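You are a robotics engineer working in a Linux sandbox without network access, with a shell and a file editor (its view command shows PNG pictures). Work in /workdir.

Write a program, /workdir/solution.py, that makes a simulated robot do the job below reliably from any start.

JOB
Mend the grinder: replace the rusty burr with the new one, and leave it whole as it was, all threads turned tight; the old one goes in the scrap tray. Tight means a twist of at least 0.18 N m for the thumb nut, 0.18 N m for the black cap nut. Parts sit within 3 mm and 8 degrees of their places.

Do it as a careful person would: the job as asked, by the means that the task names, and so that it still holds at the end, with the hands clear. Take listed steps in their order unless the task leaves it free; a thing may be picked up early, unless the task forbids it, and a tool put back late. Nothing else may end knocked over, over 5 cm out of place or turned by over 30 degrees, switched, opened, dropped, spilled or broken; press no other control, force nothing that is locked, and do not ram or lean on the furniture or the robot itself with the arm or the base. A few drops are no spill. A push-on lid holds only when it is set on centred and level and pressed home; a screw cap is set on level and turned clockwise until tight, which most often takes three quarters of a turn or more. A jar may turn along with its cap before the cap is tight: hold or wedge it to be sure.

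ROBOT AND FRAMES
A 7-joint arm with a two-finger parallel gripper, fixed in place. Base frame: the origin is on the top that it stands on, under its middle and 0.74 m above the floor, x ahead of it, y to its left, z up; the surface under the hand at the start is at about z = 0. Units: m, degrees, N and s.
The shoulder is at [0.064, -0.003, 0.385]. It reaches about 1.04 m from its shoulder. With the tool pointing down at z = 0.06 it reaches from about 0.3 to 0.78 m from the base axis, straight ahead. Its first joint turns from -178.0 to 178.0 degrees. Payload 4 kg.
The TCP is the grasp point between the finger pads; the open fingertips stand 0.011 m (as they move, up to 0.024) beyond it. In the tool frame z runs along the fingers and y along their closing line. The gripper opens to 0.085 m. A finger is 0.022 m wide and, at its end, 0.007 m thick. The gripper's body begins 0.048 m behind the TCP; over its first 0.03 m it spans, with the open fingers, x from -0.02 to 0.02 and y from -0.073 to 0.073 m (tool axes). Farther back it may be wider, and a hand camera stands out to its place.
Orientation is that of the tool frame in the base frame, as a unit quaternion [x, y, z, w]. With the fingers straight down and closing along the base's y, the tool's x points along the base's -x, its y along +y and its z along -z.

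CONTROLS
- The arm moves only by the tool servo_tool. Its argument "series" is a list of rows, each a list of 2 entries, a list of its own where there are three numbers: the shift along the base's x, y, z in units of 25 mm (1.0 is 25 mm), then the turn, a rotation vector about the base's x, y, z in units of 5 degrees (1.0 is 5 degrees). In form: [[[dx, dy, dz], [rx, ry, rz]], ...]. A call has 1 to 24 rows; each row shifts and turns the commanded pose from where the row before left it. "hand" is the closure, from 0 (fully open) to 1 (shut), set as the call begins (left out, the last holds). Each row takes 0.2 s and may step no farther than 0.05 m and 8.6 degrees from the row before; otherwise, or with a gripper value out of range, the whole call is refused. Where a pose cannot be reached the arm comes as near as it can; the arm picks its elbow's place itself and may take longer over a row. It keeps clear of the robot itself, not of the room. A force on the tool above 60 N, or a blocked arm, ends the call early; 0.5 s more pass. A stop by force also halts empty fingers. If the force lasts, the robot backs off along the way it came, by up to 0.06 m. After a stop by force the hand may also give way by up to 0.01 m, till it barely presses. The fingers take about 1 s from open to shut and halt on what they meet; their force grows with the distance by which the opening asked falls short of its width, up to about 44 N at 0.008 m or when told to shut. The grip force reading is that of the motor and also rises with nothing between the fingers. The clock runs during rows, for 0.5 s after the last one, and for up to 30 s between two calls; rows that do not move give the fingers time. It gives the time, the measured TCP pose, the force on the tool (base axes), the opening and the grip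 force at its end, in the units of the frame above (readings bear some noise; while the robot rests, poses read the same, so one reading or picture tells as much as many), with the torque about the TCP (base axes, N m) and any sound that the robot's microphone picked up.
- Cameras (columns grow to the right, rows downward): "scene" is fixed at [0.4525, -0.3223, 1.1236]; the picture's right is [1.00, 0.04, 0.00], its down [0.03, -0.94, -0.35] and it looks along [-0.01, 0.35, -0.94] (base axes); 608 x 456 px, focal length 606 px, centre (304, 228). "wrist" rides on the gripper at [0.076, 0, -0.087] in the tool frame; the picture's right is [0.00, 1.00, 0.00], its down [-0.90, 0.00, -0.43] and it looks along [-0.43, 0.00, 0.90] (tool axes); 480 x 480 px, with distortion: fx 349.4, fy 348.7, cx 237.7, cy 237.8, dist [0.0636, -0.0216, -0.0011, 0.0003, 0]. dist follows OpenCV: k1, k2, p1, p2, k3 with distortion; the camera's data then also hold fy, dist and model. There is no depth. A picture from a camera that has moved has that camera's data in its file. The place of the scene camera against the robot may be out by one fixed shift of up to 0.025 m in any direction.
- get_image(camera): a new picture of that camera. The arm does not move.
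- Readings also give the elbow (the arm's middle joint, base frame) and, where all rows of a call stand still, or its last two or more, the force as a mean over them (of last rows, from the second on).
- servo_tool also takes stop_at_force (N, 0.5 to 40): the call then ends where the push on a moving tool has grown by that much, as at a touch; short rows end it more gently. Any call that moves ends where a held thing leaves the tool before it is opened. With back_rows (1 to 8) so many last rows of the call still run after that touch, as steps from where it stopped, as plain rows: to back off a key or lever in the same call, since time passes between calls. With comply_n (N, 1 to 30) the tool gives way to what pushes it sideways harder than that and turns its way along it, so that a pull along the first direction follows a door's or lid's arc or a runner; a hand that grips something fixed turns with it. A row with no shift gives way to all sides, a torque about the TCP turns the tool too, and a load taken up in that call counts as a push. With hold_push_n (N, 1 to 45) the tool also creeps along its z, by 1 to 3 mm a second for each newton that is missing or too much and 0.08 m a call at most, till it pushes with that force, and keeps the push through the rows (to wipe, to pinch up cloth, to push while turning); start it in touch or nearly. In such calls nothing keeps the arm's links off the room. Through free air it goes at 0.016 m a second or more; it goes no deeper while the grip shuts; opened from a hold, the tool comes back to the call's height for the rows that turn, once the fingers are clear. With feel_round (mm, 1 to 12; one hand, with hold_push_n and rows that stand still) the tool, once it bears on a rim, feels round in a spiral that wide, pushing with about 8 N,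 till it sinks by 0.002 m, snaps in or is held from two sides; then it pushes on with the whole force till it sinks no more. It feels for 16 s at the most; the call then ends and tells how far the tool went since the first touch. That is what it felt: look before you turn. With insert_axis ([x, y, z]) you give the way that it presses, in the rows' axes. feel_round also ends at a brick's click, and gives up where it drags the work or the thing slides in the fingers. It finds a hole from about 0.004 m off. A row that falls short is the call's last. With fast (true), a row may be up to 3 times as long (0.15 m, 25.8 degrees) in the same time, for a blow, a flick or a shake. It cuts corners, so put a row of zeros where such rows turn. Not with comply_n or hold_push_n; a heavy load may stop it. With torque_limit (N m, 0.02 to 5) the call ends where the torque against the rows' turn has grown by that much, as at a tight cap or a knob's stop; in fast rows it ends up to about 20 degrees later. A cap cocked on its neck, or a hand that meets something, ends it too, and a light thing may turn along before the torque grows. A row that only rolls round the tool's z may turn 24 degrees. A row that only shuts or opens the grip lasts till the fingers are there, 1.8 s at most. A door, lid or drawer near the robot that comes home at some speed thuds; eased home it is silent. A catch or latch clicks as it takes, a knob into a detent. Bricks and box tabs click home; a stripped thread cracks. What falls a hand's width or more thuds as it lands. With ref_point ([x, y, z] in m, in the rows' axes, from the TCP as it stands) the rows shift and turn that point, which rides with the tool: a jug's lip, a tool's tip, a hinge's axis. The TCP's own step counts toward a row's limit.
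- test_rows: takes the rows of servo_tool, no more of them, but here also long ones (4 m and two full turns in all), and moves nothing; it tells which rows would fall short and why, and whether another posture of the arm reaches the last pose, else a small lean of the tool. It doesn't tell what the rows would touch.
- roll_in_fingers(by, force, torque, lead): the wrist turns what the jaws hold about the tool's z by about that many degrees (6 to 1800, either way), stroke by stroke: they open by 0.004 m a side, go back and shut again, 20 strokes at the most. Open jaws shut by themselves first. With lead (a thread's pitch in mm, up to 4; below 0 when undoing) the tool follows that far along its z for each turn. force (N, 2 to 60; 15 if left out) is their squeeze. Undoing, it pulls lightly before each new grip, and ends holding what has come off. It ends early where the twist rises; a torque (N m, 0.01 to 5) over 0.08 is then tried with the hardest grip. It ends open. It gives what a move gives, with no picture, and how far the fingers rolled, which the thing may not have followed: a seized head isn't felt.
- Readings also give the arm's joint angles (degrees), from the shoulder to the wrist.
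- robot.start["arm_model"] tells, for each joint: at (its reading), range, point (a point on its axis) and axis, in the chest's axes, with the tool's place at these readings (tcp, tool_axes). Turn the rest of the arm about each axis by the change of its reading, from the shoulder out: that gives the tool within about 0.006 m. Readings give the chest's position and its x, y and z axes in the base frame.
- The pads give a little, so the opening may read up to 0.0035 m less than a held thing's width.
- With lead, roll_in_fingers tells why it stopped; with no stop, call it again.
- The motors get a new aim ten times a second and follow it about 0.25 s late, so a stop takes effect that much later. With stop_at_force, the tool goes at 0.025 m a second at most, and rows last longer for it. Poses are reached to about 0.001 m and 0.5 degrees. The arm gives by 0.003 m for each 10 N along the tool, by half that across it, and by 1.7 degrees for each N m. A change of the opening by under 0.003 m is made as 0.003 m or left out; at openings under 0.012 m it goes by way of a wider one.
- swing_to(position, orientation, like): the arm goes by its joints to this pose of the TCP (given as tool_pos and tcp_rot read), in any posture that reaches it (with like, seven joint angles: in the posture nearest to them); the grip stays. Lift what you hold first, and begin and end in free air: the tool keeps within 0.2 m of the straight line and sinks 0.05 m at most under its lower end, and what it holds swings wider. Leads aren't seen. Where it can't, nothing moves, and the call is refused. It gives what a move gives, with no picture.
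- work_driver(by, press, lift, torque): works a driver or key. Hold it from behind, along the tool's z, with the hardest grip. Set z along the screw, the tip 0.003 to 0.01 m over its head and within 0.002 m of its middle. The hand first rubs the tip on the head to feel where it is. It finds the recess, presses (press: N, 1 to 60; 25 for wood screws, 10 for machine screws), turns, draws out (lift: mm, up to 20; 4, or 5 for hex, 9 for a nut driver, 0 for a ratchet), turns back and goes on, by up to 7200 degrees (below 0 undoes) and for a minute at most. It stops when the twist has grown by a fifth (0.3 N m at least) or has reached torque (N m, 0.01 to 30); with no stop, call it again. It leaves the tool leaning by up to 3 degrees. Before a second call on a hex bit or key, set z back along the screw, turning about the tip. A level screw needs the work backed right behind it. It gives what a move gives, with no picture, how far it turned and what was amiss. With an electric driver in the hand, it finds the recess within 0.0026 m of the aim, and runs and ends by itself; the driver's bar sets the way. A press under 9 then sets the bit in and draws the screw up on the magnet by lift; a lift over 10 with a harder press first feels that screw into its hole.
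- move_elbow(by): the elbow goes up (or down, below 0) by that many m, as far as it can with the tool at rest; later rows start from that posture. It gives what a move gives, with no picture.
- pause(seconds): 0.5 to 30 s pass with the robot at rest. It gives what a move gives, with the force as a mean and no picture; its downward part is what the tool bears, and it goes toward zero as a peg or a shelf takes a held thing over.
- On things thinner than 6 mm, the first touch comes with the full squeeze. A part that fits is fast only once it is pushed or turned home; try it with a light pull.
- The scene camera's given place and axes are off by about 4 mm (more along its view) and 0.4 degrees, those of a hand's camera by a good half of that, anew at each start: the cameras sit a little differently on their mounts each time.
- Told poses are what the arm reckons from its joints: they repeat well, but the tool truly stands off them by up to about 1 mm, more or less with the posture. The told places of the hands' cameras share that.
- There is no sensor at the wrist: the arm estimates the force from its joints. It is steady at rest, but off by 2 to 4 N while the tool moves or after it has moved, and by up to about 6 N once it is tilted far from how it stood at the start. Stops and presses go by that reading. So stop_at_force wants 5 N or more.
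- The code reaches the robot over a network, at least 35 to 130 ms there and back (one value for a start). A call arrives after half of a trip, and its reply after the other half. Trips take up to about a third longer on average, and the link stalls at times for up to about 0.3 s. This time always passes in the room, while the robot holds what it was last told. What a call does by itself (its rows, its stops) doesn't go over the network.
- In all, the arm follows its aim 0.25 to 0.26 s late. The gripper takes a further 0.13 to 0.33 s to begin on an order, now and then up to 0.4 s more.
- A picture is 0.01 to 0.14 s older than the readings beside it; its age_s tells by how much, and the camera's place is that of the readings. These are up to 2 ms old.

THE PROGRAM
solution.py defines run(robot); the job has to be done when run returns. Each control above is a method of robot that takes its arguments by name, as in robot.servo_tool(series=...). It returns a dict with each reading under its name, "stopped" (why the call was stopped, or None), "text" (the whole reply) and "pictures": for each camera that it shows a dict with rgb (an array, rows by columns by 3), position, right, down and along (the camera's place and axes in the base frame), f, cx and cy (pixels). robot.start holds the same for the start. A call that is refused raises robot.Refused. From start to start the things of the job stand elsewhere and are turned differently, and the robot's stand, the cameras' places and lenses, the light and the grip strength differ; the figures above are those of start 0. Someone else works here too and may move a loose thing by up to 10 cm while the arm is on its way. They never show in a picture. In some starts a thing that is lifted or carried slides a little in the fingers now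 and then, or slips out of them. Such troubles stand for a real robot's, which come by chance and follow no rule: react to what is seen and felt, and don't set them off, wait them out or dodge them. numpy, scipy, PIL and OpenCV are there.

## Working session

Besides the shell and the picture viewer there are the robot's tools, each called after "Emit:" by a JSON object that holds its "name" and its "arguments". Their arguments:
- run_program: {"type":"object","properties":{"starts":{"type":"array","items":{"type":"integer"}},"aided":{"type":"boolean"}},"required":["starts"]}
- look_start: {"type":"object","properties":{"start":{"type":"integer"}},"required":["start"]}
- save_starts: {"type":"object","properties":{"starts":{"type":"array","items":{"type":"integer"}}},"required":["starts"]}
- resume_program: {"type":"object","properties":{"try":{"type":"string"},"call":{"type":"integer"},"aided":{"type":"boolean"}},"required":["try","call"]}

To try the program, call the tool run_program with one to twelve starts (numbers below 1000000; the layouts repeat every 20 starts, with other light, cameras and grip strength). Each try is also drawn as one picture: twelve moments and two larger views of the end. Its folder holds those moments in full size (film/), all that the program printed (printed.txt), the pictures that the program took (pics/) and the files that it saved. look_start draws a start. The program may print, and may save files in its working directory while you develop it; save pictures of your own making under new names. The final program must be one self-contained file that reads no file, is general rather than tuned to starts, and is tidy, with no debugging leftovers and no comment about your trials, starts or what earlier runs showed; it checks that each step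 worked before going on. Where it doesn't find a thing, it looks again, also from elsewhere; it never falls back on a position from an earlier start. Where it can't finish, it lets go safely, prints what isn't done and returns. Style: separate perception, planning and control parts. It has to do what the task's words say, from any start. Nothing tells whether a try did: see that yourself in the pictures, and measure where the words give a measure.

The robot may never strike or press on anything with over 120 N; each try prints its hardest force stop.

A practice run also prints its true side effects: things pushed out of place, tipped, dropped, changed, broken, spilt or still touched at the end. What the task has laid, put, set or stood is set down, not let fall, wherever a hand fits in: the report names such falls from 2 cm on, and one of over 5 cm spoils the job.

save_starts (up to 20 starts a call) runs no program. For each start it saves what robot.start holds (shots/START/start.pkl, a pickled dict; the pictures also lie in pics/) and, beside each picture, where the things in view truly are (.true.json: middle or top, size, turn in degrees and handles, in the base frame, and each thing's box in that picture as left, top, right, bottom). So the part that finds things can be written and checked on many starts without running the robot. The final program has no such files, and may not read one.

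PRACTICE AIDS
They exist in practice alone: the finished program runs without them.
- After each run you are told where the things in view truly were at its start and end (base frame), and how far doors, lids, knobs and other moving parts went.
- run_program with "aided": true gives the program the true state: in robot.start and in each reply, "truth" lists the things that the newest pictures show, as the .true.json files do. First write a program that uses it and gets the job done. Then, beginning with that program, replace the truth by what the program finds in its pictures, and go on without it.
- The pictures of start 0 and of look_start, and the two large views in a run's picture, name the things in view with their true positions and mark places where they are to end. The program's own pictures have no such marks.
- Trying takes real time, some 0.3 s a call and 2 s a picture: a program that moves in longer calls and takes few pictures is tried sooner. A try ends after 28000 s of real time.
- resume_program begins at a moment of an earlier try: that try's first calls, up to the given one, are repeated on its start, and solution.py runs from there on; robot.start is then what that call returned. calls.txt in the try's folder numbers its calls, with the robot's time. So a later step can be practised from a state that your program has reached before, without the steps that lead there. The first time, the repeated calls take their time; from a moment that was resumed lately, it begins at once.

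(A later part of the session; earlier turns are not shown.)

```bash
cd /workdir; cat src/d_planning.py
```

```text
# ======================================================================================
# Planning
# ======================================================================================

MAP_REACH, FINE_CELL, COARSE_CELL = 0.9, 0.002, 0.006
UNSEEN_SLOPE, UNSEEN_HEIGHT = 2.5, 0.3
SHOULDER, WRIST_LENGTH, WRIST_RANGE = np.array([*ARM_AXIS, 0.385]), 0.31, (0.25, 0.725)
STROKE = 300
PITCHES = (-38, -30, -15, 0, 15, 30, 45, 52, 60, 68)


def cells(points, cell):
    """Rows and columns of a map that is centred on the arm."""
    index = np.floor((points[:, :2] - ARM_AXIS + MAP_REACH) / cell).astype(int)
    return tuple(index.clip(0, round(2 * MAP_REACH / cell) - 1).T)


class Table:
    """The places that pictures have shown to be bare table, or where a known thing has stood."""

    def __init__(self):
        steps = (np.arange(round(2 * MAP_REACH / COARSE_CELL)) + 0.5) * COARSE_CELL - MAP_REACH
        x, y = np.meshgrid(steps + ARM_AXIS[0], steps + ARM_AXIS[1], indexing='ij')
        self.points = np.dstack([x, y, np.zeros_like(x)])
        self.seen = np.zeros(x.shape, bool)

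    def add_view(self, view):
        self.seen |= view.lookup(opened(view.mask('table'), 2), self.points.reshape(-1, 3)).reshape(self.seen.shape)

    def add_body(self, shape, pose):
        foot = np.zeros(self.seen.shape, bool)
        foot[cells(apply(pose, shape.bulk), COARSE_CELL)] = True
        self.seen |= ndimage.binary_fill_holes(grown(foot, 3))

    def top(self):
        return max(blobs(~opened(~self.seen, 2)), key=lambda blob: blob[1])[0]


class Terrain:
    """A height map of the known bodies. Where the table has not been seen, it rises steeply."""

    def __init__(self, table, bodies):
        self.table, top = table, table.top()
        size = (round(2 * MAP_REACH / FINE_CELL),) * 2
        heights = np.zeros(size, np.float32)
        solids = [apply(pose, solid.corners) for shape, pose in bodies for solid in shape.solids]
        for corners in sorted(solids, key=lambda corners: corners[:, 2].max()):
            outline = cv2.convexHull(np.column_stack(cells(corners, FINE_CELL)[::-1]).astype(np.int32))
            cv2.fillConvexPoly(heights, outline, float(corners[:, 2].max()))
        self.to_edge = ndimage.distance_transform_edt(top) * COARSE_CELL
        self.to_body = ndimage.distance_transform_edt(cv2.resize(heights, top.shape) <= 0) * COARSE_CELL
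        unseen = np.minimum(ndimage.distance_transform_edt(~top) * COARSE_CELL * UNSEEN_SLOPE, UNSEEN_HEIGHT)
        heights = np.maximum(heights, cv2.resize(unseen.astype(np.float32), size))
        self.heights = {margin: cv2.dilate(heights, disc(round(margin / FINE_CELL))) for margin in (0.0, 0.006, 0.014)}

    def headroom(self, points, margin):
        """How far the points stay above everything that is within `margin` of them, seen from above."""
        return float((points[:, 2] - self.heights[margin][cells(points, FINE_CELL)]).min())


def within_reach(tool):
    stretch = np.linalg.norm(apply(tool, [0, 0, -WRIST_LENGTH]) - SHOULDER)
    return WRIST_RANGE[0] < stretch < WRIST_RANGE[1] and abs(wrist_angle(tool)) < 160


def viewpoint(point, height, wrist):
    """The hand above a point, or as near to it as the arm comes."""
    farthest = math.sqrt(0.71 ** 2 - (height + WRIST_LENGTH - SHOULDER[2]) ** 2)
    place = ARM_AXIS + unit(point[:2] - ARM_AXIS) * np.clip(radius_of(point), 0.3, farthest)
    return tool_pose([*place, height], bearing_of(place) + wrist)


def route(terrain, start, goal, points, clearance, floor):
    """Poses from above `start` to above `goal`, round the arm's base and over what is in the way.

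    The points, given in the tool's frame, keep `clearance` from all bodies and `floor` from the table.
    """
    ends = np.array([[bearing_of(tool[:3, 3]), radius_of(tool[:3, 3]), wrist_angle(tool)] for tool in (start, goal)])
    leans = [turn(z=-heading_of(tool)) @ placed_at(tool, 0) for tool in (start, goal)]
    leaning = turn_between(*leans)
    swept, stretched, rolled = ends[1] - ends[0]
    length = math.hypot(math.radians(swept) * ends[:, 1].max(), stretched)
    count = math.ceil(max(length / 0.02, abs(goal[2, 3] - start[2, 3]) / 0.03,
                          (abs(swept + rolled) + np.linalg.norm(leaning)) / 8, 1))
    shares, poses, lowest = np.linspace(0, 1, count + 1), [], []
    for share in shares:
        bearing, radius, wrist = ends[0] + share * (ends[1] - ends[0])
        poses.append(shift(*ARM_AXIS) @ turn(z=bearing) @ shift(radius) @ turn(z=wrist)
                     @ turn(*share * leaning) @ leans[0])
        swept_points = apply(poses[-1], points)
        lowest.append(max(clearance - terrain.headroom(swept_points, 0.014), floor - swept_points[:, 2].min()))
    rows = np.arange(count + 1)
    lowest = (np.array(lowest) - 0.03 * np.abs(rows - rows[:, None])).max(axis=1)
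    direct = np.interp(shares, (0, 1), (max(start[2, 3], lowest[0]), max(goal[2, 3], lowest[-1])))
    return [shift(z=height) @ pose for height, pose in zip(np.maximum(lowest, direct), poses)]


def levelled(pose, about):
    """The pose turned about a point of its own frame, by the least that makes its z vertical."""
    axis = np.cross(pose[:3, 2], UP)
    pivot = shift(*apply(pose, about))
    return pivot @ turn(*unit(axis) * tilt_of(pose)) @ inverse(pivot) @ pose


@dataclass
class Grasp:
    tool: np.ndarray
    gap: float
    square: bool        # along the thing's axis, as it has to be held for fitting it
    next_pitch: float   # of the hand when it sets the thing down again
    cost: float


def square_grasps(thing, grinder):
    kind = thing.kind
    for rank, heading in enumerate(kind.headings):
        tool = tool_pose([0, 0, kind.grip], heading)
        if kind.symmetry < 360:
            yield Grasp(thing.pose @ tool, kind.width + kind.slack, True, 0, 0.0)
        elif within_reach(grinder @ thing.seat @ tool):
            yield Grasp(thing.pose @ tool, kind.width + kind.slack, True, 0, 0.5 * rank)


def slanted_grasps(thing):
    """Grasps with the fingertips from which a pitch of the hand stands the thing up, or helps towards that."""
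    kind, axis = thing.kind, thing.pose[:3, 2]
    foot = apply(thing.pose, kind.shape.corners)[:, 2].min()
    if abs(axis[2]) > 0.9:
        ways = [(heading, kind.handle, kind.width, 0) for heading in range(0, 360, 15)]
    else:
        towards = math.degrees(math.atan2(axis[1], axis[0]))
        middle, length = (*kind.handle[:2], kind.shape.centre[2]), 2 * kind.shape.centre[2]
        ways = [(towards + side, kind.handle, kind.width, 0) for side in (0, 180)]
        ways += [(towards + side, middle, length, None) for side in (-90, 90)]
    for heading, handle, width, across in ways:
        lean = math.degrees(math.atan2(axis @ turn(z=heading)[:3, 0], axis[2]))
        outcomes = [(0, 3)]
        if across is not None:
            outcomes += [(lean, 1)] + [(lean - math.copysign(90, lean), 2)] * (abs(lean) > 135)
        for pitch in PITCHES:
            tool = tool_pose(apply(thing.pose, handle), heading, pitch) @ shift(z=-0.018)
            tool = shift(z=max(0.0, foot + 0.002 - apply(tool, fingers(width).corners)[:, 2].min())) @ tool
            for change, cost in outcomes:
                if PITCHES[0] - 4 <= pitch + change <= PITCHES[-1] + 4:
                    steepest = max(abs(angle - 12) for angle in (pitch, pitch + change))
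                    yield Grasp(tool, width + 0.016, False, float(np.clip(pitch + change, PITCHES[0], PITCHES[-1])),
                                cost + steepest / 200)


def grasps(thing, grinder, terrain, heading):
    """The grasps that leave the open hand clear, the best first. `heading` is the hand's present one."""
    found = list(square_grasps(thing, grinder)) if tilt_of(thing.pose) < 40 else []
    if len(thing.kind.rolls) > 1:
        found += slanted_grasps(thing)
    ranked = []
    for grasp in found:
        points = apply(grasp.tool, hand_points(grasp.gap))
        if within_reach(grasp.tool) and terrain.headroom(points, 0.0) > -0.002:
            grasp.cost += 0.4 * (terrain.headroom(points, 0.006) < -0.002)
            grasp.cost += (abs(wrist_angle(grasp.tool)) + abs(wrap(heading_of(grasp.tool) - heading))) / 1500
            ranked.append(grasp)
    return sorted(ranked, key=lambda grasp: grasp.cost)


def stance(held, pitch):
    """The hand's orientation, heading along x, for setting down what it holds."""
    thing = tool_pose([0, 0, 0], 0, pitch) @ held
    return (levelled(thing, [0, 0, 0]) if tilt_of(thing) < 30 else thing) @ inverse(held)


def standing_at(shape, held, orientation, place, level):
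    """The hand's pose with that orientation in which the thing held rests over a place."""
    thing = orientation @ held
    thing = shift(*(place[:2] - apply(thing, shape.centre)[:2])) @ thing
    return resting(shape, thing, level) @ inverse(held)


def parking_places(terrain, scene, shape, held, grasp, near):
    """Poses of the hand for setting a thing down on free table, close by and away from the edges."""
    places = terrain.table.points[::3, ::3].reshape(-1, 3)
    to_edge, to_body = (room[cells(places, COARSE_CELL)] for room in (terrain.to_edge, terrain.to_body))
    radius = radius_of(places)
    cost = (np.linalg.norm(places[:, :2] - near[:2], axis=1) + 3 * np.maximum(0, 0.11 - to_edge)
            + 2 * np.maximum(0, np.abs(radius - 0.5) - 0.12)
            + 0.15 * ~scene.lookup(opened(scene.mask('table'), 10), places))
    usable = (np.minimum(to_edge, to_body) > 0.03) & (np.abs(radius - 0.5) < 0.2)
    orientation, points = stance(held, grasp.next_pitch), hand_points(grasp.gap)
    for room in (0.035, 0.015):
        for place in places[usable][np.argsort(cost[usable])]:
            for wrist in sorted(range(-120, 121, 15), key=abs):
                tool = standing_at(shape, held, turn(z=bearing_of(place) + wrist) @ orientation, place, 0.0)
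                outline = cells(apply(tool @ held, shape.bulk), COARSE_CELL)
                if (min(terrain.to_edge[outline].min(), terrain.to_body[outline].min()) > room and within_reach(tool)
                        and terrain.headroom(apply(tool, points), 0.014) > -0.004):
                    yield tool
                    break


def tray_places(terrain, tray, shape, held, grasp):
    """Poses of the hand for setting a thing down in the tray; it leans only where it has to."""
    options = itertools.product((0, 10, -10, 20, -20, 30, 45), np.linspace(-0.03, 0.03, 5),
                                np.linspace(-0.016, 0.016, 3), (0, -45, 45))
    for lean, x, y, wrist in sorted(options, key=lambda option: abs(option[0]) / 200 + math.hypot(*option[1:3])):
        place = apply(tray, [x, y, 0])
        orientation = turn(z=bearing_of(place)) @ turn(y=-lean) @ turn(z=wrist) @ stance(held, grasp.next_pitch)
        tool = standing_at(shape, held, orientation, place, TRAY_FLOOR)
        if within_reach(shift(z=0.05) @ tool) and within_reach(tool):
            if terrain.headroom(apply(tool, hand_points(grasp.gap)), 0.0) > 0:
                yield tool


def seated_poses(part, grinder, held):
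    """Poses of the hand with the part in its seat, the best first. A nut starts with the wrist wound back."""
    wanted = STROKE / 2 - 10 if part.threaded else 0
    tools = [grinder @ part.seat @ turn(z=yaw) @ inverse(held) for yaw in np.arange(0, 360, part.kind.symmetry or 10)]
    return sorted(filter(within_reach, tools), key=lambda tool: abs(wrist_angle(tool) - wanted))
```

```bash
cd /workdir; cat src/e_control.py
```

```text
# ======================================================================================
# Control
# ======================================================================================

MOST_TRIES, MOST_STROKES = 8, 12
PULL = 0.003        # a nut that follows a pull this long is not on its thread
TIGHT = 0.3         # N m


class Trouble(Exception):
    """A step went wrong and may be tried again."""


class Stuck(Exception):
    """The job cannot be finished."""


class Arm:
    """Motions of the hand. `aim` is the commanded pose, in the frame that the hand's camera reports."""

    def __init__(self, robot):
        self.robot, self.reading = robot, robot.start
        self.offset = np.zeros(3)
        self.aim = self.measured()
        self.loaded = False

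    @property
    def gap(self):
        return self.reading['finger_gap']

    @property
    def height(self):
        return self.measured()[2, 3]

    def measured(self):
        rotation = Rotation.from_quat(self.reading['tcp_rot']).as_rotvec(degrees=True)
        return shift(*(self.reading['tool_pos'] + self.offset)) @ turn(*rotation)

    def settle_on(self, tool):
        """Take over the pose that came with a picture; it is steadier than the readings."""
        self.offset += 0.3 * (tool[:3, 3] - self.measured()[:3, 3])
        self.aim = tool

    def _rows(self, poses):
        return [[((end - start)[:3, 3] / 0.025).round(5).tolist(), (turn_between(start, end) / 5).round(5).tolist()]
                for start, end in zip([self.aim] + poses, poses)]

    def follow(self, poses, gap=None, **options):
        """Go through the poses, one a row. False if something stopped the arm early."""
        if gap is not None:
            options['hand'] = float(np.clip(1 - gap / FULL_GAP, 0, 1))
            self.loaded = self.loaded and gap == 0
        for first in range(0, len(poses), 24):
            batch = poses[first:first + 24]
            self.reading = self.robot.servo_tool(series=self._rows(batch), **options)
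            stopped = bool(self.reading['stopped']) or 'out of reach' in self.reading['text']
            self.aim = self.measured() if stopped or 'hold_push_n' in options else batch[-1]
            if self.loaded and (self.gap < 0.006 or 'left the tool' in str(self.reading['stopped'])):
                self.loaded = False
                raise Trouble('it slipped out of the fingers')
            if stopped:
                return False
        return True

    def move(self, goal, step=0.02, force=None):
        """Go straight to a pose; with `force`, only as far as a touch. False if it stopped early."""
        start = self.aim
        way, turning = (goal - start)[:3, 3], turn_between(start, goal)
        count = math.ceil(max(np.linalg.norm(way) / step, np.linalg.norm(turning) / 6, 1))

        def along(share):
            return placed_at(turn(*share * turning) @ start, start[:3, 3] + share * way)

        poses = [along(share) for share in np.linspace(0, 1, count + 1)[1:]]
        if self.follow(poses + [goal], **({'stop_at_force': force} if force else {})):
            return True
        if "row's line" in str(self.reading['stopped']):
            self.aim = along((self.aim - start)[:3, 3] @ way / max(way @ way, 1e-9))
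        return False

    def rise(self, by, **options):
        return self.move(shift(z=by) @ self.aim, **options)

    def grip(self):
        self.follow([self.aim], gap=0)

    def open(self, gap):
        self.follow([self.aim], gap=gap)

    @staticmethod
    def rolling(start, angle):
        """Poses that roll the hand about its own axis, anticlockwise as seen from above."""
        return [start @ turn(z=-part) for part in np.linspace(0, angle, math.ceil(abs(angle) / 23) + 1)[1:]]

    def reaches(self, poses):
        picked = poses[:-1:len(poses) // 12 + 1] + poses[-1:]
        return 'fall short' not in self.robot.test_rows(series=self._rows(picked))['text']

    def swing_to(self, tool):
        """Go there in the plain posture, with the elbow up."""
        like = [bearing_of(tool[:3, 3]), 20, 0, 90, 0, 70, wrist_angle(tool)]
        try:
            self.reading = self.robot.swing_to(position=tool[:3, 3].tolist(), like=like,
                                               orientation=Rotation.from_matrix(tool[:3, :3]).as_quat().tolist())
        except self.robot.Refused:
            return False
        self.aim = self.measured()
        return True


class Workshop:
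    """What is known of the place, and the moves and looks that keep it up to date."""

    def __init__(self, robot):
        self.robot, self.arm = robot, Arm(robot)
        self.parts = grinder_parts()
        self.new_burr, self.tray = Thing('new burr', NEW_BURR, shift(z=BOARD_TOP)), Thing('scrap tray', TRAY)
        self.grinder = None
        self.table = Table()
        self.wrist_tint = self.scene_tint = None
        self.wrist_error, self.scene_error = np.eye(4), np.eye(4)
        self.load = self.held = self.grasp = None       # the thing in the hand, its pose there and how it was taken

    def bodies(self, without=None):
        return [(GRINDER, self.grinder)] + [(thing.kind.shape, thing.pose)
                                            for thing in self.parts + [self.new_burr, self.tray]
                                            if thing is not without and thing.pose is not None]

    def terrain(self, without=None):
        return Terrain(self.table, self.bodies(without))

    def finder(self, thing):
        return Finder(thing.kind, self.grinder, self.bodies(thing))

    def look(self):
        view = View(self.robot.get_image(camera='wrist')['pictures']['wrist'], self.wrist_tint, self.arm.gap)
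        self.arm.settle_on(view.tool)
        view.move_camera(view.pose @ self.wrist_error)
        return view

    def overlook(self):
        view = View(self.robot.get_image(camera='scene')['pictures']['scene'], self.scene_tint)
        view.move_camera(self.scene_error @ view.pose)
        self.table.add_view(view)
        return view

    def look_from(self, point, height, wrist):
        self.travel(viewpoint(point, height, wrist), descend=False)
        view = self.look()
        if self.load:
            view.add_to_hand(self.load.kind.shape, self.held)
        self.table.add_view(view)
        return view

    def route_to(self, goal, gap, terrain):
        points = np.vstack([hand_points(self.arm.gap), hand_points(gap or self.arm.gap)])
        if self.load:
            points = np.vstack([points, apply(self.held, self.load.kind.shape.bulk)])
        return route(terrain, self.arm.aim, goal, points, clearance=0.015 if self.load else 0.025, floor=0.04)

    def first_reached(self, tools, what):
        """The first of these poses that the arm can get to."""
        terrain = self.terrain()
        for number, tool in enumerate(itertools.islice(tools, 30)):
            if self.arm.reaches(self.route_to(tool, None, terrain) + [tool]):
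                return number, tool
        raise Trouble(f'no way to {what}')

    def travel(self, goal, gap=None, descend=True):
        """Go to a pose over everything that is in the way; without `descend`, stay clear above it."""
        arm = self.arm
        poses = self.route_to(goal, gap, self.terrain())
        if poses[0][2, 3] > arm.aim[2, 3] + 0.001 and not arm.move(poses[0], force=20 if self.load else None):
            raise Trouble('the hand was held back as it rose')
        if not arm.follow(poses + poses[-1:], gap):
            raise Trouble('the arm stopped on its way')
        if descend and poses[-1][2, 3] > goal[2, 3] + 0.001 and not arm.move(goal, force=10):
            raise Trouble('the hand met something on its way down')

    # Finding things

    def survey(self):
        """Measure the grinder and the errors of both cameras, map the table and find the loose things."""
        scenes, rough = self._spot_grinder()
        views = [self.look()]
        ring = apply(rough, circle(0.17, 0.0, sides=100))
        views[0].balance_on(ring[views[0].lookup(~views[0].hand_mask, ring)])
        self.wrist_tint = views[0].tint
        close = spot_grinder(views[0])
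        rough = rough if close is None else close
        for wrist in (-120, 0, 120):
            self.arm.move(viewpoint(rough[:3, 3], 0.24, (wrist + wrist_angle(self.arm.aim)) / 2), step=0.04)
            self.arm.move(viewpoint(rough[:3, 3], 0.24, wrist), step=0.04)
            views.append(self.look())
        match, self.wrist_error = measure_grinder(views, rough, self.parts)
        if match.score < 0.35:
            raise Trouble('the pictures do not show a whole grinder')
        self.grinder = match.pose
        for part in self.parts:
            part.pose = self.grinder @ part.seat
        self.table.add_body(GRINDER, self.grinder)
        for view in views:
            view.move_camera(view.pose @ self.wrist_error)
            self.table.add_view(view)
        for scene in scenes:
            scene.balance_on(ring)
            self.scene_tint, seen = scene.tint, spot_grinder(scene)
            if seen is not None:
                self.scene_error = shift(*(self.grinder - seen)[:3, 3])
        for scene in scenes:
            scene.move_camera(self.scene_error @ scene.pose)
            self.table.add_view(scene)
        views = [self.overlook()] + scenes
        for thing in (self.tray, self.new_burr):
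            self.find(thing, views)

    def _spot_grinder(self):
        """Find the grinder roughly, with the arm moved about if need be, and go high above it."""
        arm, scenes = self.arm, []
        for bearing in (None, 0, 45, -45, 90, -90):
            arm.move(placed_at(arm.aim, [*arm.aim[:2, 3], 0.42]), step=0.04)
            if bearing is not None:
                arm.swing_to(viewpoint(apply(shift(*ARM_AXIS) @ turn(z=bearing), [0.5, 0, 0]), 0.42, 0))
            scenes.append(View(self.robot.get_image(camera='scene')['pictures']['scene']))
            rough = spot_grinder(scenes[-1])
            if rough is None:
                rough = spot_grinder(self.look())
            if rough is not None and any(arm.swing_to(viewpoint(rough[:3, 3], z, 0)) for z in (0.42, 0.38, 0.34)):
                arm.move(viewpoint(rough[:3, 3], 0.32, 0), step=0.04)
                return scenes, rough
        raise Stuck('the grinder was not found')

    def find(self, thing, views=()):
        """Search for a thing: in these pictures, round the hand, then all over the table."""
        thing.pose, tried = None, []
        for views in itertools.chain([views], self._search_views()):
            finder = self.finder(thing)
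            candidates = sorted((match for view in views for match in finder.candidates(view)),
                                key=lambda match: -match.score)
            fresh = 0
            for match in candidates:
                place = apply(match.pose, thing.kind.shape.centre)
                if match.score < 0.12 or fresh == 2 or radius_of(place) > MAP_REACH:
                    continue
                if all(np.linalg.norm(place - other) > 0.02 for other in tried):
                    tried.append(place)
                    fresh += 1
                    if self._inspect(thing, match.pose):
                        return
        raise Stuck(f'the {thing.name} was not found')

    def _search_views(self):
        start = self.arm.aim[:3, 3].copy()
        yield [self.look_from(start, 0.25, float(np.clip(wrist_angle(self.arm.aim), -120, 120)))]
        yield [self.look_from(start, 0.3, wrist) for wrist in (-120, 0, 120)] + [self.overlook()]
        places = self.table.points[::30, ::30][self.table.top()[::30, ::30]]
        for place in sorted(places[radius_of(places) < 0.8], key=lambda place: np.linalg.norm(place - start)):
            yield [self.look_from(place, 0.3, 0)]

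    def _inspect(self, thing, guess):
        """Look closely from two sides, and note the thing's pose if it is there."""
        shape = thing.kind.shape
        place = apply(guess, shape.centre)
        height = apply(guess, shape.corners)[:, 2].max() + 0.06 + 0.6 * np.ptp(shape.corners, axis=0).max()
        side = math.copysign(55, wrist_angle(self.arm.aim))
        views = [self.look_from(place, height, wrist) for wrist in (side, -side)]
        match = self.finder(thing).identify(views, guess)
        if match.score >= thing.kind.sure:
            self.note(thing, match.pose)
        return thing.pose is not None

    def confirm(self, thing, view):
        """Check in one close picture that a thing is about where it should be, and note just where."""
        finder = self.finder(thing)
        if self.on_post(thing):
            match = finder.follow([view], thing.pose, ON_POST, placed_at(view.tool, thing.pose[:3, 3]))
        else:
            match = finder.track([view], thing.pose)
        thing.pose = None
        if match.score < thing.kind.sure:
            raise Trouble('it is not where it was expected')
        self.note(thing, match.pose)

    def note(self, thing, pose):
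        """Record a pose, less the small tilts and heights that only come from the fit."""
        thing.pose = pose = thing.kind.plainest(pose)
        if tilt_of(pose) < 4:
            pose = levelled(pose, thing.kind.shape.centre)
        if self.on_post(thing):
            seat = self.grinder @ thing.seat
            sitting = self.seated(thing) and tilt_of(pose) < 4
            pose = placed_at(pose, [*seat[:2, 3], (seat if sitting else pose)[2, 3]])
        elif abs(apply(pose, thing.kind.shape.corners)[:, 2].min()) < 0.003:
            pose = resting(thing.kind.shape, pose, 0.0)
            self.table.add_body(thing.kind.shape, pose)
        thing.pose = pose

    def _from_seat(self, thing):
        return inverse(self.grinder @ thing.seat) @ thing.pose

    def on_post(self, thing):
        if thing.seat is None or thing.pose is None:
            return False
        off = self._from_seat(thing)
        return np.linalg.norm(off[:2, 3]) < 0.005 and tilt_of(off) < 25 and off[2, 3] > -0.006

    def seated(self, thing):
        """Whether it sits in its place. The crank droops on the spindle till the cap nut clamps it."""
        if not self.on_post(thing):
            return False
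        off, droops = self._from_seat(thing), thing.kind is CRANK
        turned = abs(wrap(yaw_of(off), thing.kind.symmetry)) if thing.kind.symmetry else 0
        return off[2, 3] < (0.007 if droops else 0.0035) and tilt_of(off) < (18 if droops else 8) and turned < 9

    def on_grinder(self, thing):
        points = apply(inverse(self.grinder) @ thing.pose, thing.kind.shape.bulk)
        return bool(((np.abs(points[:, :2]) < BOARD_HALF).all(axis=1) & (points[:, 2] > BOARD_TOP - 0.005)).any())

    def in_tray(self, thing):
        centre = apply(inverse(self.tray.pose) @ thing.pose, thing.kind.shape.centre)
        return bool((np.abs(centre) < [0.055, 0.04, 0.032]).all())

    # Taking and setting down

    def pick(self, thing):
        """Take the thing from wherever it is; one that is on its thread is unscrewed."""
        if self.load is thing:
            return
        arm = self.arm
        if thing.pose is None:
            self.find(thing)
        grasp = self._choose_grasp(thing)
        self.travel(grasp.tool @ shift(z=-0.05), grasp.gap)
        self.confirm(thing, self.look())
        grasp = self._choose_grasp(thing)
        approach = grasp.tool @ shift(z=-0.04)
        if np.linalg.norm(turn_between(arm.aim, approach)) > 20 or abs(grasp.gap - arm.gap) > 0.004:
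            self.travel(approach, grasp.gap)
        planned = thing.pose
        try:
            if not (arm.move(approach) and arm.move(grasp.tool, force=8)):
                raise Trouble('the fingers met something before they were round it')
            self.confirm(thing, self.look())
            if np.linalg.norm((thing.pose - planned)[:2, 3]) > 0.004:
                raise Trouble('it has moved')
            arm.grip()
            if arm.gap < 0.008:
                raise Trouble('the fingers closed on nothing')
        except Trouble:
            thing.pose = None
            arm.open(grasp.gap)
            arm.move(approach, force=15)
            raise
        view = self.look()
        match = self.finder(thing).refine([view], planned, JUST_GRIPPED)
        self.held = inverse(view.tool) @ (match.pose if match.score > thing.kind.sure else planned)
        if thing.threaded and self.on_post(thing):
            self._unscrew(thing, grasp.gap)
        self.load, self.grasp, thing.pose, arm.loaded = thing, grasp, None, True

    def _choose_grasp(self, thing):
        options = grasps(thing, self.grinder, self.terrain(thing), heading_of(self.arm.aim))
        return options[self.first_reached((grasp.tool for grasp in options), 'take it')[0]]

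    def check_hold(self):
        """Look at the thing in the fingers and note its pose there. Returns how far it has slid."""
        view, shape = self.look(), self.load.kind.shape
        pads = view.tool @ shift(z=0.015)
        match = self.finder(self.load).follow([view], view.tool @ self.held, IN_FINGERS, pads)
        if match.score < self.load.kind.sure:
            return math.inf
        before, self.held = self.held, inverse(view.tool) @ match.pose
        return np.linalg.norm(apply(self.held, shape.corners) - apply(before, shape.corners), axis=1).mean()

    def park(self):
        """Set what is held down on a free place of the table, upright if the grasp allows."""
        places = parking_places(self.terrain(), self.overlook(), self.load.kind.shape, self.held, self.grasp,
                                self.arm.aim[:3, 3])
        self.set_down(self.first_reached(places, 'a free place')[1], 0.0)

    def set_down(self, tool, level):
        arm, thing = self.arm, self.load
        self.travel(shift(z=0.04) @ tool, descend=False)
        self.check_hold()
        pose = tool @ self.held
        if tilt_of(pose) < 30 and not level:
            pose = levelled(pose, thing.kind.shape.centre)
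        tool = resting(thing.kind.shape, pose, level) @ inverse(self.held)
        arm.move(placed_at(tool, [*tool[:2, 3], arm.aim[2, 3]]))
        if arm.move(shift(z=0.008) @ tool, force=8) and arm.rise(-0.022, step=0.001, force=6):
            raise Trouble('it touched nothing when it was lowered')
        self.let_go(resting(thing.kind.shape, arm.aim @ self.held, level))

    def let_go(self, pose):
        """Open the fingers, draw back and see that the thing stays in that pose."""
        arm, thing = self.arm, self.load
        self.load, thing.pose = None, pose
        arm.open(self.grasp.gap)
        arm.move(arm.aim @ shift(z=-0.05), step=0.01)
        self.confirm(thing, self.look())

    # Threads and posts

    def _unscrew(self, nut, gap):
        """Turn anticlockwise, stroke by stroke, till the nut follows a light pull."""
        arm, upright = self.arm, self.arm.aim
        rise = STROKE / 360 * THREAD_PITCH
        for stroke in range(MOST_STROKES):
            start = shift(z=stroke * rise) @ upright @ turn(z=wrist_angle(upright) + STROKE / 2)
            self._wind_to(start, gap)
            low = arm.height
            poses = [start] + arm.rolling(start, STROKE)
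            if not arm.follow(poses + [shift(z=rise + PULL) @ poses[-1]] * 3, gap=0) or arm.gap < 0.008:
                break
            if arm.height - low > rise + PULL / 2:
                if arm.rise(0.008, step=0.002, force=8):
                    return
        nut.pose = None
        arm.open(gap)
        arm.rise(0.04)
        raise Trouble('it does not come off its thread')

    def _wind_to(self, start, gap):
        """With open fingers, go to the pose at which the next stroke starts."""
        arm = self.arm
        level = placed_at(start, start[:3, 3]) @ turn(z=wrist_angle(start) - wrist_angle(arm.aim))
        arm.follow([arm.aim, level] + arm.rolling(level, wrist_angle(start) - wrist_angle(level)), gap)

    def line_up(self, part):
        """Hold the part just above its post. Returns the hand's pose with the part in its seat."""
        arm = self.arm
        post = STUD_TOP if part.kind is THUMB_NUT else SPINDLE_TOP
        above = shift(z=post + 0.005 - part.seat[2, 3])
        _, hover = self.first_reached((above @ tool for tool in seated_poses(part, self.grinder, self.held)), 'its seat')
        self.travel(hover, descend=False)
        slid = self.check_hold()
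        crooked = tilt_of(tool_pose([0, 0, 0], 0) @ self.held)
        if slid > 0.003 or crooked > 8:
            self.park()
            raise Trouble('it has slid in the fingers')
        foot = apply(above @ self.grinder @ part.seat, [0, 0, 0])
        for _ in range(4):
            tool = min(seated_poses(part, self.grinder, self.held),
                       key=lambda tool: abs(wrap(heading_of(tool) - heading_of(arm.aim))))
            if crooked < 4 or part.threaded:
                tool = tool_pose([0, 0, 0], heading_of(tool))
            hover = shift(*(foot - apply(tool @ self.held, [0, 0, 0]))) @ tool
            if np.linalg.norm((hover - arm.aim)[:3, 3] * [1, 1, 0.2]) < 0.0003:
                break
            arm.move(hover, step=0.005, force=8)
            self.look()
        return inverse(above) @ placed_at(arm.aim, [*arm.aim[:2, 3], hover[2, 3]])

    def slide_on(self, part, seated):
        """Lower the part down its post; where it catches, feel for the way on."""
        arm, above = self.arm, self.arm.aim
        for attempt in range(5):
            arm.move(placed_at(arm.aim, [*arm.aim[:2, 3], seated[2, 3] - 0.004]), step=0.0015, force=6)
            if arm.height < seated[2, 3] + 0.003:
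                return
            if attempt % 2 and part.kind.symmetry:
                poses = [arm.aim @ turn(z=angle) for angle in (0, 2, 4, 6, 4, 2, 0, -2, -4, -6, -4, -2, 0)]
                arm.follow(poses, hold_push_n=6)
            else:
                arm.follow([arm.aim] * 2, hold_push_n=8, feel_round=3)
        arm.move(placed_at(arm.aim, [*arm.aim[:2, 3], above[2, 3]]), force=20)
        raise Trouble('it does not go down to its seat')

    def screw_on(self, nut, seated):
        """Start the nut on its thread and turn it clockwise till it is tight."""
        arm, gap = self.arm, self.grasp.gap
        self._start_thread(seated)
        upright = placed_at(tool_pose([0, 0, 0], heading_of(arm.aim)),
                            [*apply(self.grinder, nut.seat[:3, 3])[:2], arm.aim[2, 3]])
        start = upright @ turn(z=wrist_angle(upright) - STROKE / 2)
        self.load, nut.pose = None, self.grinder @ nut.seat
        stops = 0
        for _ in range(MOST_STROKES):
            self._wind_to(start, gap)
            stopped = not arm.follow([start] + arm.rolling(start, -STROKE), gap=0, torque_limit=TIGHT)
            if arm.gap < 0.008:
                nut.pose = None
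                raise Trouble('it has fallen off its thread')
            turned = (wrist_angle(start) - wrist_angle(arm.aim) + 20) % 360 - 20
            stops = stops + 1 if stopped and turned < 45 else int(stopped)
            if stops == 2:
                break
            start = shift(z=-min(turned / 360 * THREAD_PITCH, max(0.0, start[2, 3] - seated[2, 3]))) @ start
        nut.tight = stops > 0
        self.load = nut

    def _start_thread(self, seated):
        arm, above = self.arm, self.arm.aim
        for attempt in range(4):
            arm.move(placed_at(arm.aim, [*arm.aim[:2, 3], seated[2, 3]]), step=0.001, force=6)
            if attempt > 1:
                arm.follow([arm.aim] * 2, hold_push_n=8, feel_round=3)
            pressed = shift(z=-0.002) @ arm.aim
            back = [pressed] + arm.rolling(pressed, STROKE / 2 - wrist_angle(pressed))
            arm.follow(back + arm.rolling(back[-1], -STROKE), torque_limit=TIGHT)
            low = placed_at(arm.aim, [*arm.aim[:2, 3], arm.height])
            arm.follow([shift(z=PULL) @ low] * 3)
            if arm.height - low[2, 3] < PULL / 2:
                arm.aim, low = arm.aim, arm.move(low)
                return
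        arm.move(placed_at(arm.aim, [*arm.aim[:2, 3], above[2, 3]]), force=20)
        raise Trouble('it does not take the thread')

    def recover(self):
        """After trouble: if the load is gone, open the hand, draw back and let the thing come to rest."""
        if self.load and self.arm.gap > 0.006 and self.arm.loaded:
            return
        self.load = None
        self.arm.open(max(self.arm.gap, 0.045))
        self.robot.pause(seconds=2)


class Repair:
    """The job: take the grinder apart, change the burr and put it together again."""

    def __init__(self, robot):
        self.shop = shop = Workshop(robot)
        *outer, rusty = shop.parts
        self.steps = ([('find the grinder, the tray and the new burr', shop.survey)]
                      + [(f'take off the {part.name}', partial(self.take_off, part)) for part in outer]
                      + [('put the rusty burr in the scrap tray', partial(self.scrap, rusty))]
                      + [(f'fit the {part.name}', partial(self.fit, part)) for part in [shop.new_burr] + outer[::-1]]
                      + [('check the grinder and draw the hand clear', partial(self.check, outer))])

    def run(self):
        for number, (name, step) in enumerate(self.steps):
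            try:
                self._persist(name, step)
            except (Stuck, self.shop.robot.Refused) as reason:
                print(f'Stopped: {reason}. Not done: ' + '; '.join(name for name, _ in self.steps[number:]) + '.')
                self._withdraw()
                return
        print('Done: the burr is changed, the threads are tight and the old burr is in the tray.')

    def _persist(self, name, step):
        for _ in range(MOST_TRIES):
            try:
                return step()
            except Trouble as trouble:
                print(f'Trouble while trying to {name}: {trouble}.')
                self.shop.recover()
        raise Stuck(f'could not {name}')

    def _withdraw(self):
        shop, arm = self.shop, self.shop.arm
        with contextlib.suppress(Trouble, shop.robot.Refused):
            if shop.load:
                shop.park()
        with contextlib.suppress(Trouble, shop.robot.Refused):
            if arm.loaded:
                arm.rise(-arm.height, step=0.004, force=6)
            arm.open(max(arm.gap, 0.045))
            arm.rise(max(0.0, 0.33 - arm.height), force=20)

    def take_off(self, part):
        shop = self.shop
        if shop.load is not part and part.pose is None:
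            shop.find(part)
        if shop.load is part or shop.on_grinder(part):
            shop.pick(part)
            shop.park()

    def scrap(self, burr):
        shop, tray = self.shop, self.shop.tray
        if shop.load is not burr and burr.pose is None:
            shop.find(burr)
        if shop.load is burr or not shop.in_tray(burr):
            shop.pick(burr)
            self._see_tray()
            places = tray_places(shop.terrain(), tray.pose, burr.kind.shape, shop.held, shop.grasp)
            shop.set_down(shop.first_reached(places, 'the tray')[1], TRAY_FLOOR)
        self._see_tray()
        if not shop.in_tray(burr):
            raise Trouble('it is not in the tray')

    def _see_tray(self):
        shop, tray = self.shop, self.shop.tray
        if tray.pose is not None:
            view = shop.look_from(tray.pose[:3, 3], 0.16, 0)
            with contextlib.suppress(Trouble):
                return shop.confirm(tray, view)
        shop.find(tray)

    def fit(self, part):
        shop = self.shop
        if shop.load is not part and part.pose is None:
            shop.find(part)
        if shop.seated(part) and (part.tight or not part.threaded):
            return
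        shop.pick(part)
        for _ in range(3):
            if not shop.grasp.square:
                shop.park()
                shop.pick(part)
        if not shop.grasp.square:
            raise Trouble('it could not be stood upright')
        seated = shop.line_up(part)
        (shop.screw_on if part.threaded else shop.slide_on)(part, seated)
        shop.let_go(shop.grinder @ part.seat)
        if not shop.seated(part):
            raise Trouble('it is not in its seat')

    def check(self, parts):
        shop = self.shop
        views = [shop.look_from(shop.grinder[:3, 3], 0.24, wrist) for wrist in (-120, 0, 120)]
        shop.travel(viewpoint(shop.grinder[:3, 3], 0.33, 0), gap=FULL_GAP)
        for part in parts:
            shop.note(part, shop.finder(part).refine(views, shop.grinder @ part.seat, ON_POST).pose)
            if not shop.seated(part) or (part.threaded and not part.tight):
                raise Stuck(f'the {part.name} is not tight in its seat')


def run(robot):
    Repair(robot).run()
```

```bash
cd /workdir; ls; ls dev runs | head -100; cat dev/lib.py; cat dev/t11.py; cat dev/recm.py
```

```text
data
dev
pics
runs
shots
solution.py
src
start0
v
dev:
base.py
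e1.py
e10.py
e2.py
e3.py
e4.py
e5.py
e6.py
e7.py
e8.py
e9.py
last.sh
lib.py
lib0.py
mont.py
recm.py
short.py
t1.py
t10.py
t11.py
t2.py
t3.py
t4.py
t5.py
t6.py
t7.py
t8.py
t9.py
t9b.py

runs:
002_start0
003_start0
004_start0
005_start0
006_start0
007_start0
008_start0
008_start1
008_start13
008_start14
008_start3
008_start5
008_start8
008_start9
009_start13
009_start14
009_start5
009_start8
009_start9
010_start0
010_start1
011_start20
011_start22
011_start26
011_start27
011_start28
011_start29
011_start31
011_start32
011_start33
011_start35
011_start36
011_start38
import glob,pickle,time,sys,json
for _f in sorted(glob.glob('/workdir/src/*.py')): exec(compile(open(_f).read(),_f,'exec'))
np.set_printoptions(precision=2,suppress=True,linewidth=170)
def load(f): return pickle.load(open(f'/workdir/runs/{f}/rec.pkl','rb'))
RUNS=['009_start9','011_start29','011_start36','011_start22','011_start27','011_start31','011_start33','011_start35']+[f'008_start{s}' for s in (0,1,3,5,8,13,14)]
def gpose(rec):
    for r in rec:
        for t in r[2]:
            if t['name']=='grinder hopper': return shift(*t['centre'][:2])@turn(z=t['yaw'])
def draw(im,view,shape,pose,sc,org,col=(0,255,0)):
    pts,sp=shape.visible_edges(apply(inverse(pose),view.pose[:3,3]))
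    for q in view.project(apply(pose,pts)):
        u=((q+0.5-org)*sc-0.5)
        if np.all(np.abs(u)<1e4): cv2.circle(im,(int(round(u[0])),int(round(u[1]))),1,col,-1)
def crop(rgb,centre,half,sc):
    org=np.round(np.array(centre)-half).astype(int)
    M=np.array([[sc,0,(0.5-org[0])*sc-0.5],[0,sc,(0.5-org[1])*sc-0.5]],float)
    return cv2.warpAffine(np.ascontiguousarray(rgb[:,:,::-1]),M,(int(round(2*half*sc)),)*2,flags=cv2.INTER_CUBIC),org
def sheet(ims,cols,out):
    h=max(i.shape[0] for i in ims); w=max(i.shape[1] for i in ims); rows=(len(ims)+cols-1)//cols
    M=np.zeros((rows*h,cols*w,3),np.uint8)
    for k,i in enumerate(ims): M[k//cols*h:k//cols*h+i.shape[0],k%cols*w:k%cols*w+i.shape[1]]=i
    cv2.imwrite(out,M)
def label(im,t,y=14): cv2.putText(im,t,(3,y),0,0.42,(0,0,0),3); cv2.putText(im,t,(3,y),0,0.42,(0,255,255),1); return im
def painted(rgb,v):
    im=np.zeros_like(rgb)+40
    for c,col in dict(table=(150,150,150),steel=(255,255,255),rust=(0,90,160),red=(0,0,255),yellow=(0,255,255),blue=(255,0,0),black=(0,160,0)).items(): im[v.mask(c)]=col
    return im
exec(open('/workdir/dev/t9.py').read())
rec,G0,m,corr,V=setup('009_start9'); G=m.pose
print(m.score,(G-G0)[:3,3]*1e3,corr[:3,3]*1e3)
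KIND['burr']=KIND['new']
P=grinder_parts(); seat=dict(zip(ORDER,[p.seat for p in P]+[P[-1].seat])); seat['burr']=seat['new']
ims=[]
def on(n,fit):
    k=ORDER.index('rusty' if n in('burr','new') else n)
    return [(GRINDER,G)]+[(q.kind.shape,G@q.seat) for q in P[k+1:]]
for i,r in enumerate(rec):
    if '_' not in r[0]: continue
    what,n=r[0].split('_')
    if n not in KIND or what not in('held','carry','grip','hover','done','over','parked','fetch'): continue
    kind,name=KIND[n]; v=V(r); sc=on(n,0)
    T=[t for t in r[2] if t['name']==name]
    c=min(T,key=lambda t:np.linalg.norm(np.subtract(t['centre'],v.tool[:3,3])[:2]))
    yaw=c['yaw']-(90 if n=='crank' else 0)
    f=Finder(kind,G,sc); extra=''
    if what in('held','carry','grip','hover'):
        p0=shift(*(v.tool[:3,3]-[0,0,kind.grip]))@turn(z=yaw+3)
        b=fit_pose(kind.shape,[v],p0,(0.002,0.002,0.003,3,3,5),[]); b2=f.refine([v],p0,(0.002,0.002,0.003,3,3,5))
        h=inverse(v.tool)@b.pose; extra=f'inhand {apply(h,[0,0,0])*1e3} {b2.score:.2f}'
        if what=='hover':
            whole=Shape([Solid(apply(inverse(G)@p,s.corners)) for sh,p in sc for s in sh.solids],[apply(inverse(G)@p,l) for sh,p in sc for l in sh.loops],spacing=0.003)
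            g=fit_pose(whole,[v],G,(0.002,0.002,0.0003,0.1,0.1,0.3),[(kind.shape,b.pose)],reaches=(4,3,2,2))
            extra+=f' grinder {g.score:.2f} {(g.pose-G)[:3,3]*1e3} {wrap(yaw_of(g.pose)-yaw_of(G)):.2f}'
    elif what in('done','over'):
        b=f.refine([v],G@seat[n],(0.0007,0.0007,0.004,5,5,6)); extra=f'seat {apply(inverse(G@seat[n])@b.pose,[0,0,0])*1e3}'
    else:
        b=f.track([v],shift(*(np.array(c['centre'])-apply(turn(z=yaw),kind.shape.centre)+[0.004,0.003,0])[:2])@turn(z=yaw+5))
    print(f"{r[0]:14s}{b.score:.2f}",(apply(b.pose,kind.shape.centre)-c['centre']-(G-G0)[:3,3])*1e3,'tilt',round(tilt_of(b.pose),1),c['tilt'],'dyaw',round(wrap(yaw_of(b.pose)-yaw,kind.symmetry),1) if kind.symmetry else '',extra)
    if what in('hover','done'):
        h=130 if n in('crank','hopper') else 75
        im,org=crop(r[1]['rgb'],v.project(apply(b.pose,[kind.shape.centre]))[0],h,150/h); draw(im,v,kind.shape,b.pose,150/h,org); ims.append(label(im,f'{r[0]} {b.score:.2f}'))
sheet(ims,6,'v/b.png')
import sys,pickle,cv2,numpy as np
# usage: recm.py rec.pkl out cols scale idx-range [crop]
rec=pickle.load(open(sys.argv[1],'rb')); out,cols,sc=sys.argv[2],int(sys.argv[3]),float(sys.argv[4])
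idx=[]
for p in sys.argv[5].split(','):
    if '-' in p: a,b=map(int,p.split('-')); idx+=list(range(a,min(b+1,len(rec))))
    else: idx.append(int(p))
c=[int(v) for v in sys.argv[6].split(',')] if len(sys.argv)>6 else None
ims=[]
for i in idx:
    im=np.ascontiguousarray(rec[i][1]['rgb'][:,:,::-1])
    if c: im=im[c[1]:c[3],c[0]:c[2]]
    im=cv2.resize(im,None,fx=sc,fy=sc,interpolation=cv2.INTER_CUBIC if sc>1 else cv2.INTER_AREA)
    cv2.putText(im,f'{i} {rec[i][0]}',(4,14),0,0.45,(0,255,255),1); ims.append(im)
h=max(i.shape[0] for i in ims); w=max(i.shape[1] for i in ims)
rows=(len(ims)+cols-1)//cols
M=np.zeros((rows*h,cols*w,3),np.uint8)
for k,i in enumerate(ims): M[k//cols*h:k//cols*h+i.shape[0],k%cols*w:k%cols*w+i.shape[1]]=i
cv2.imwrite(out,M)
```

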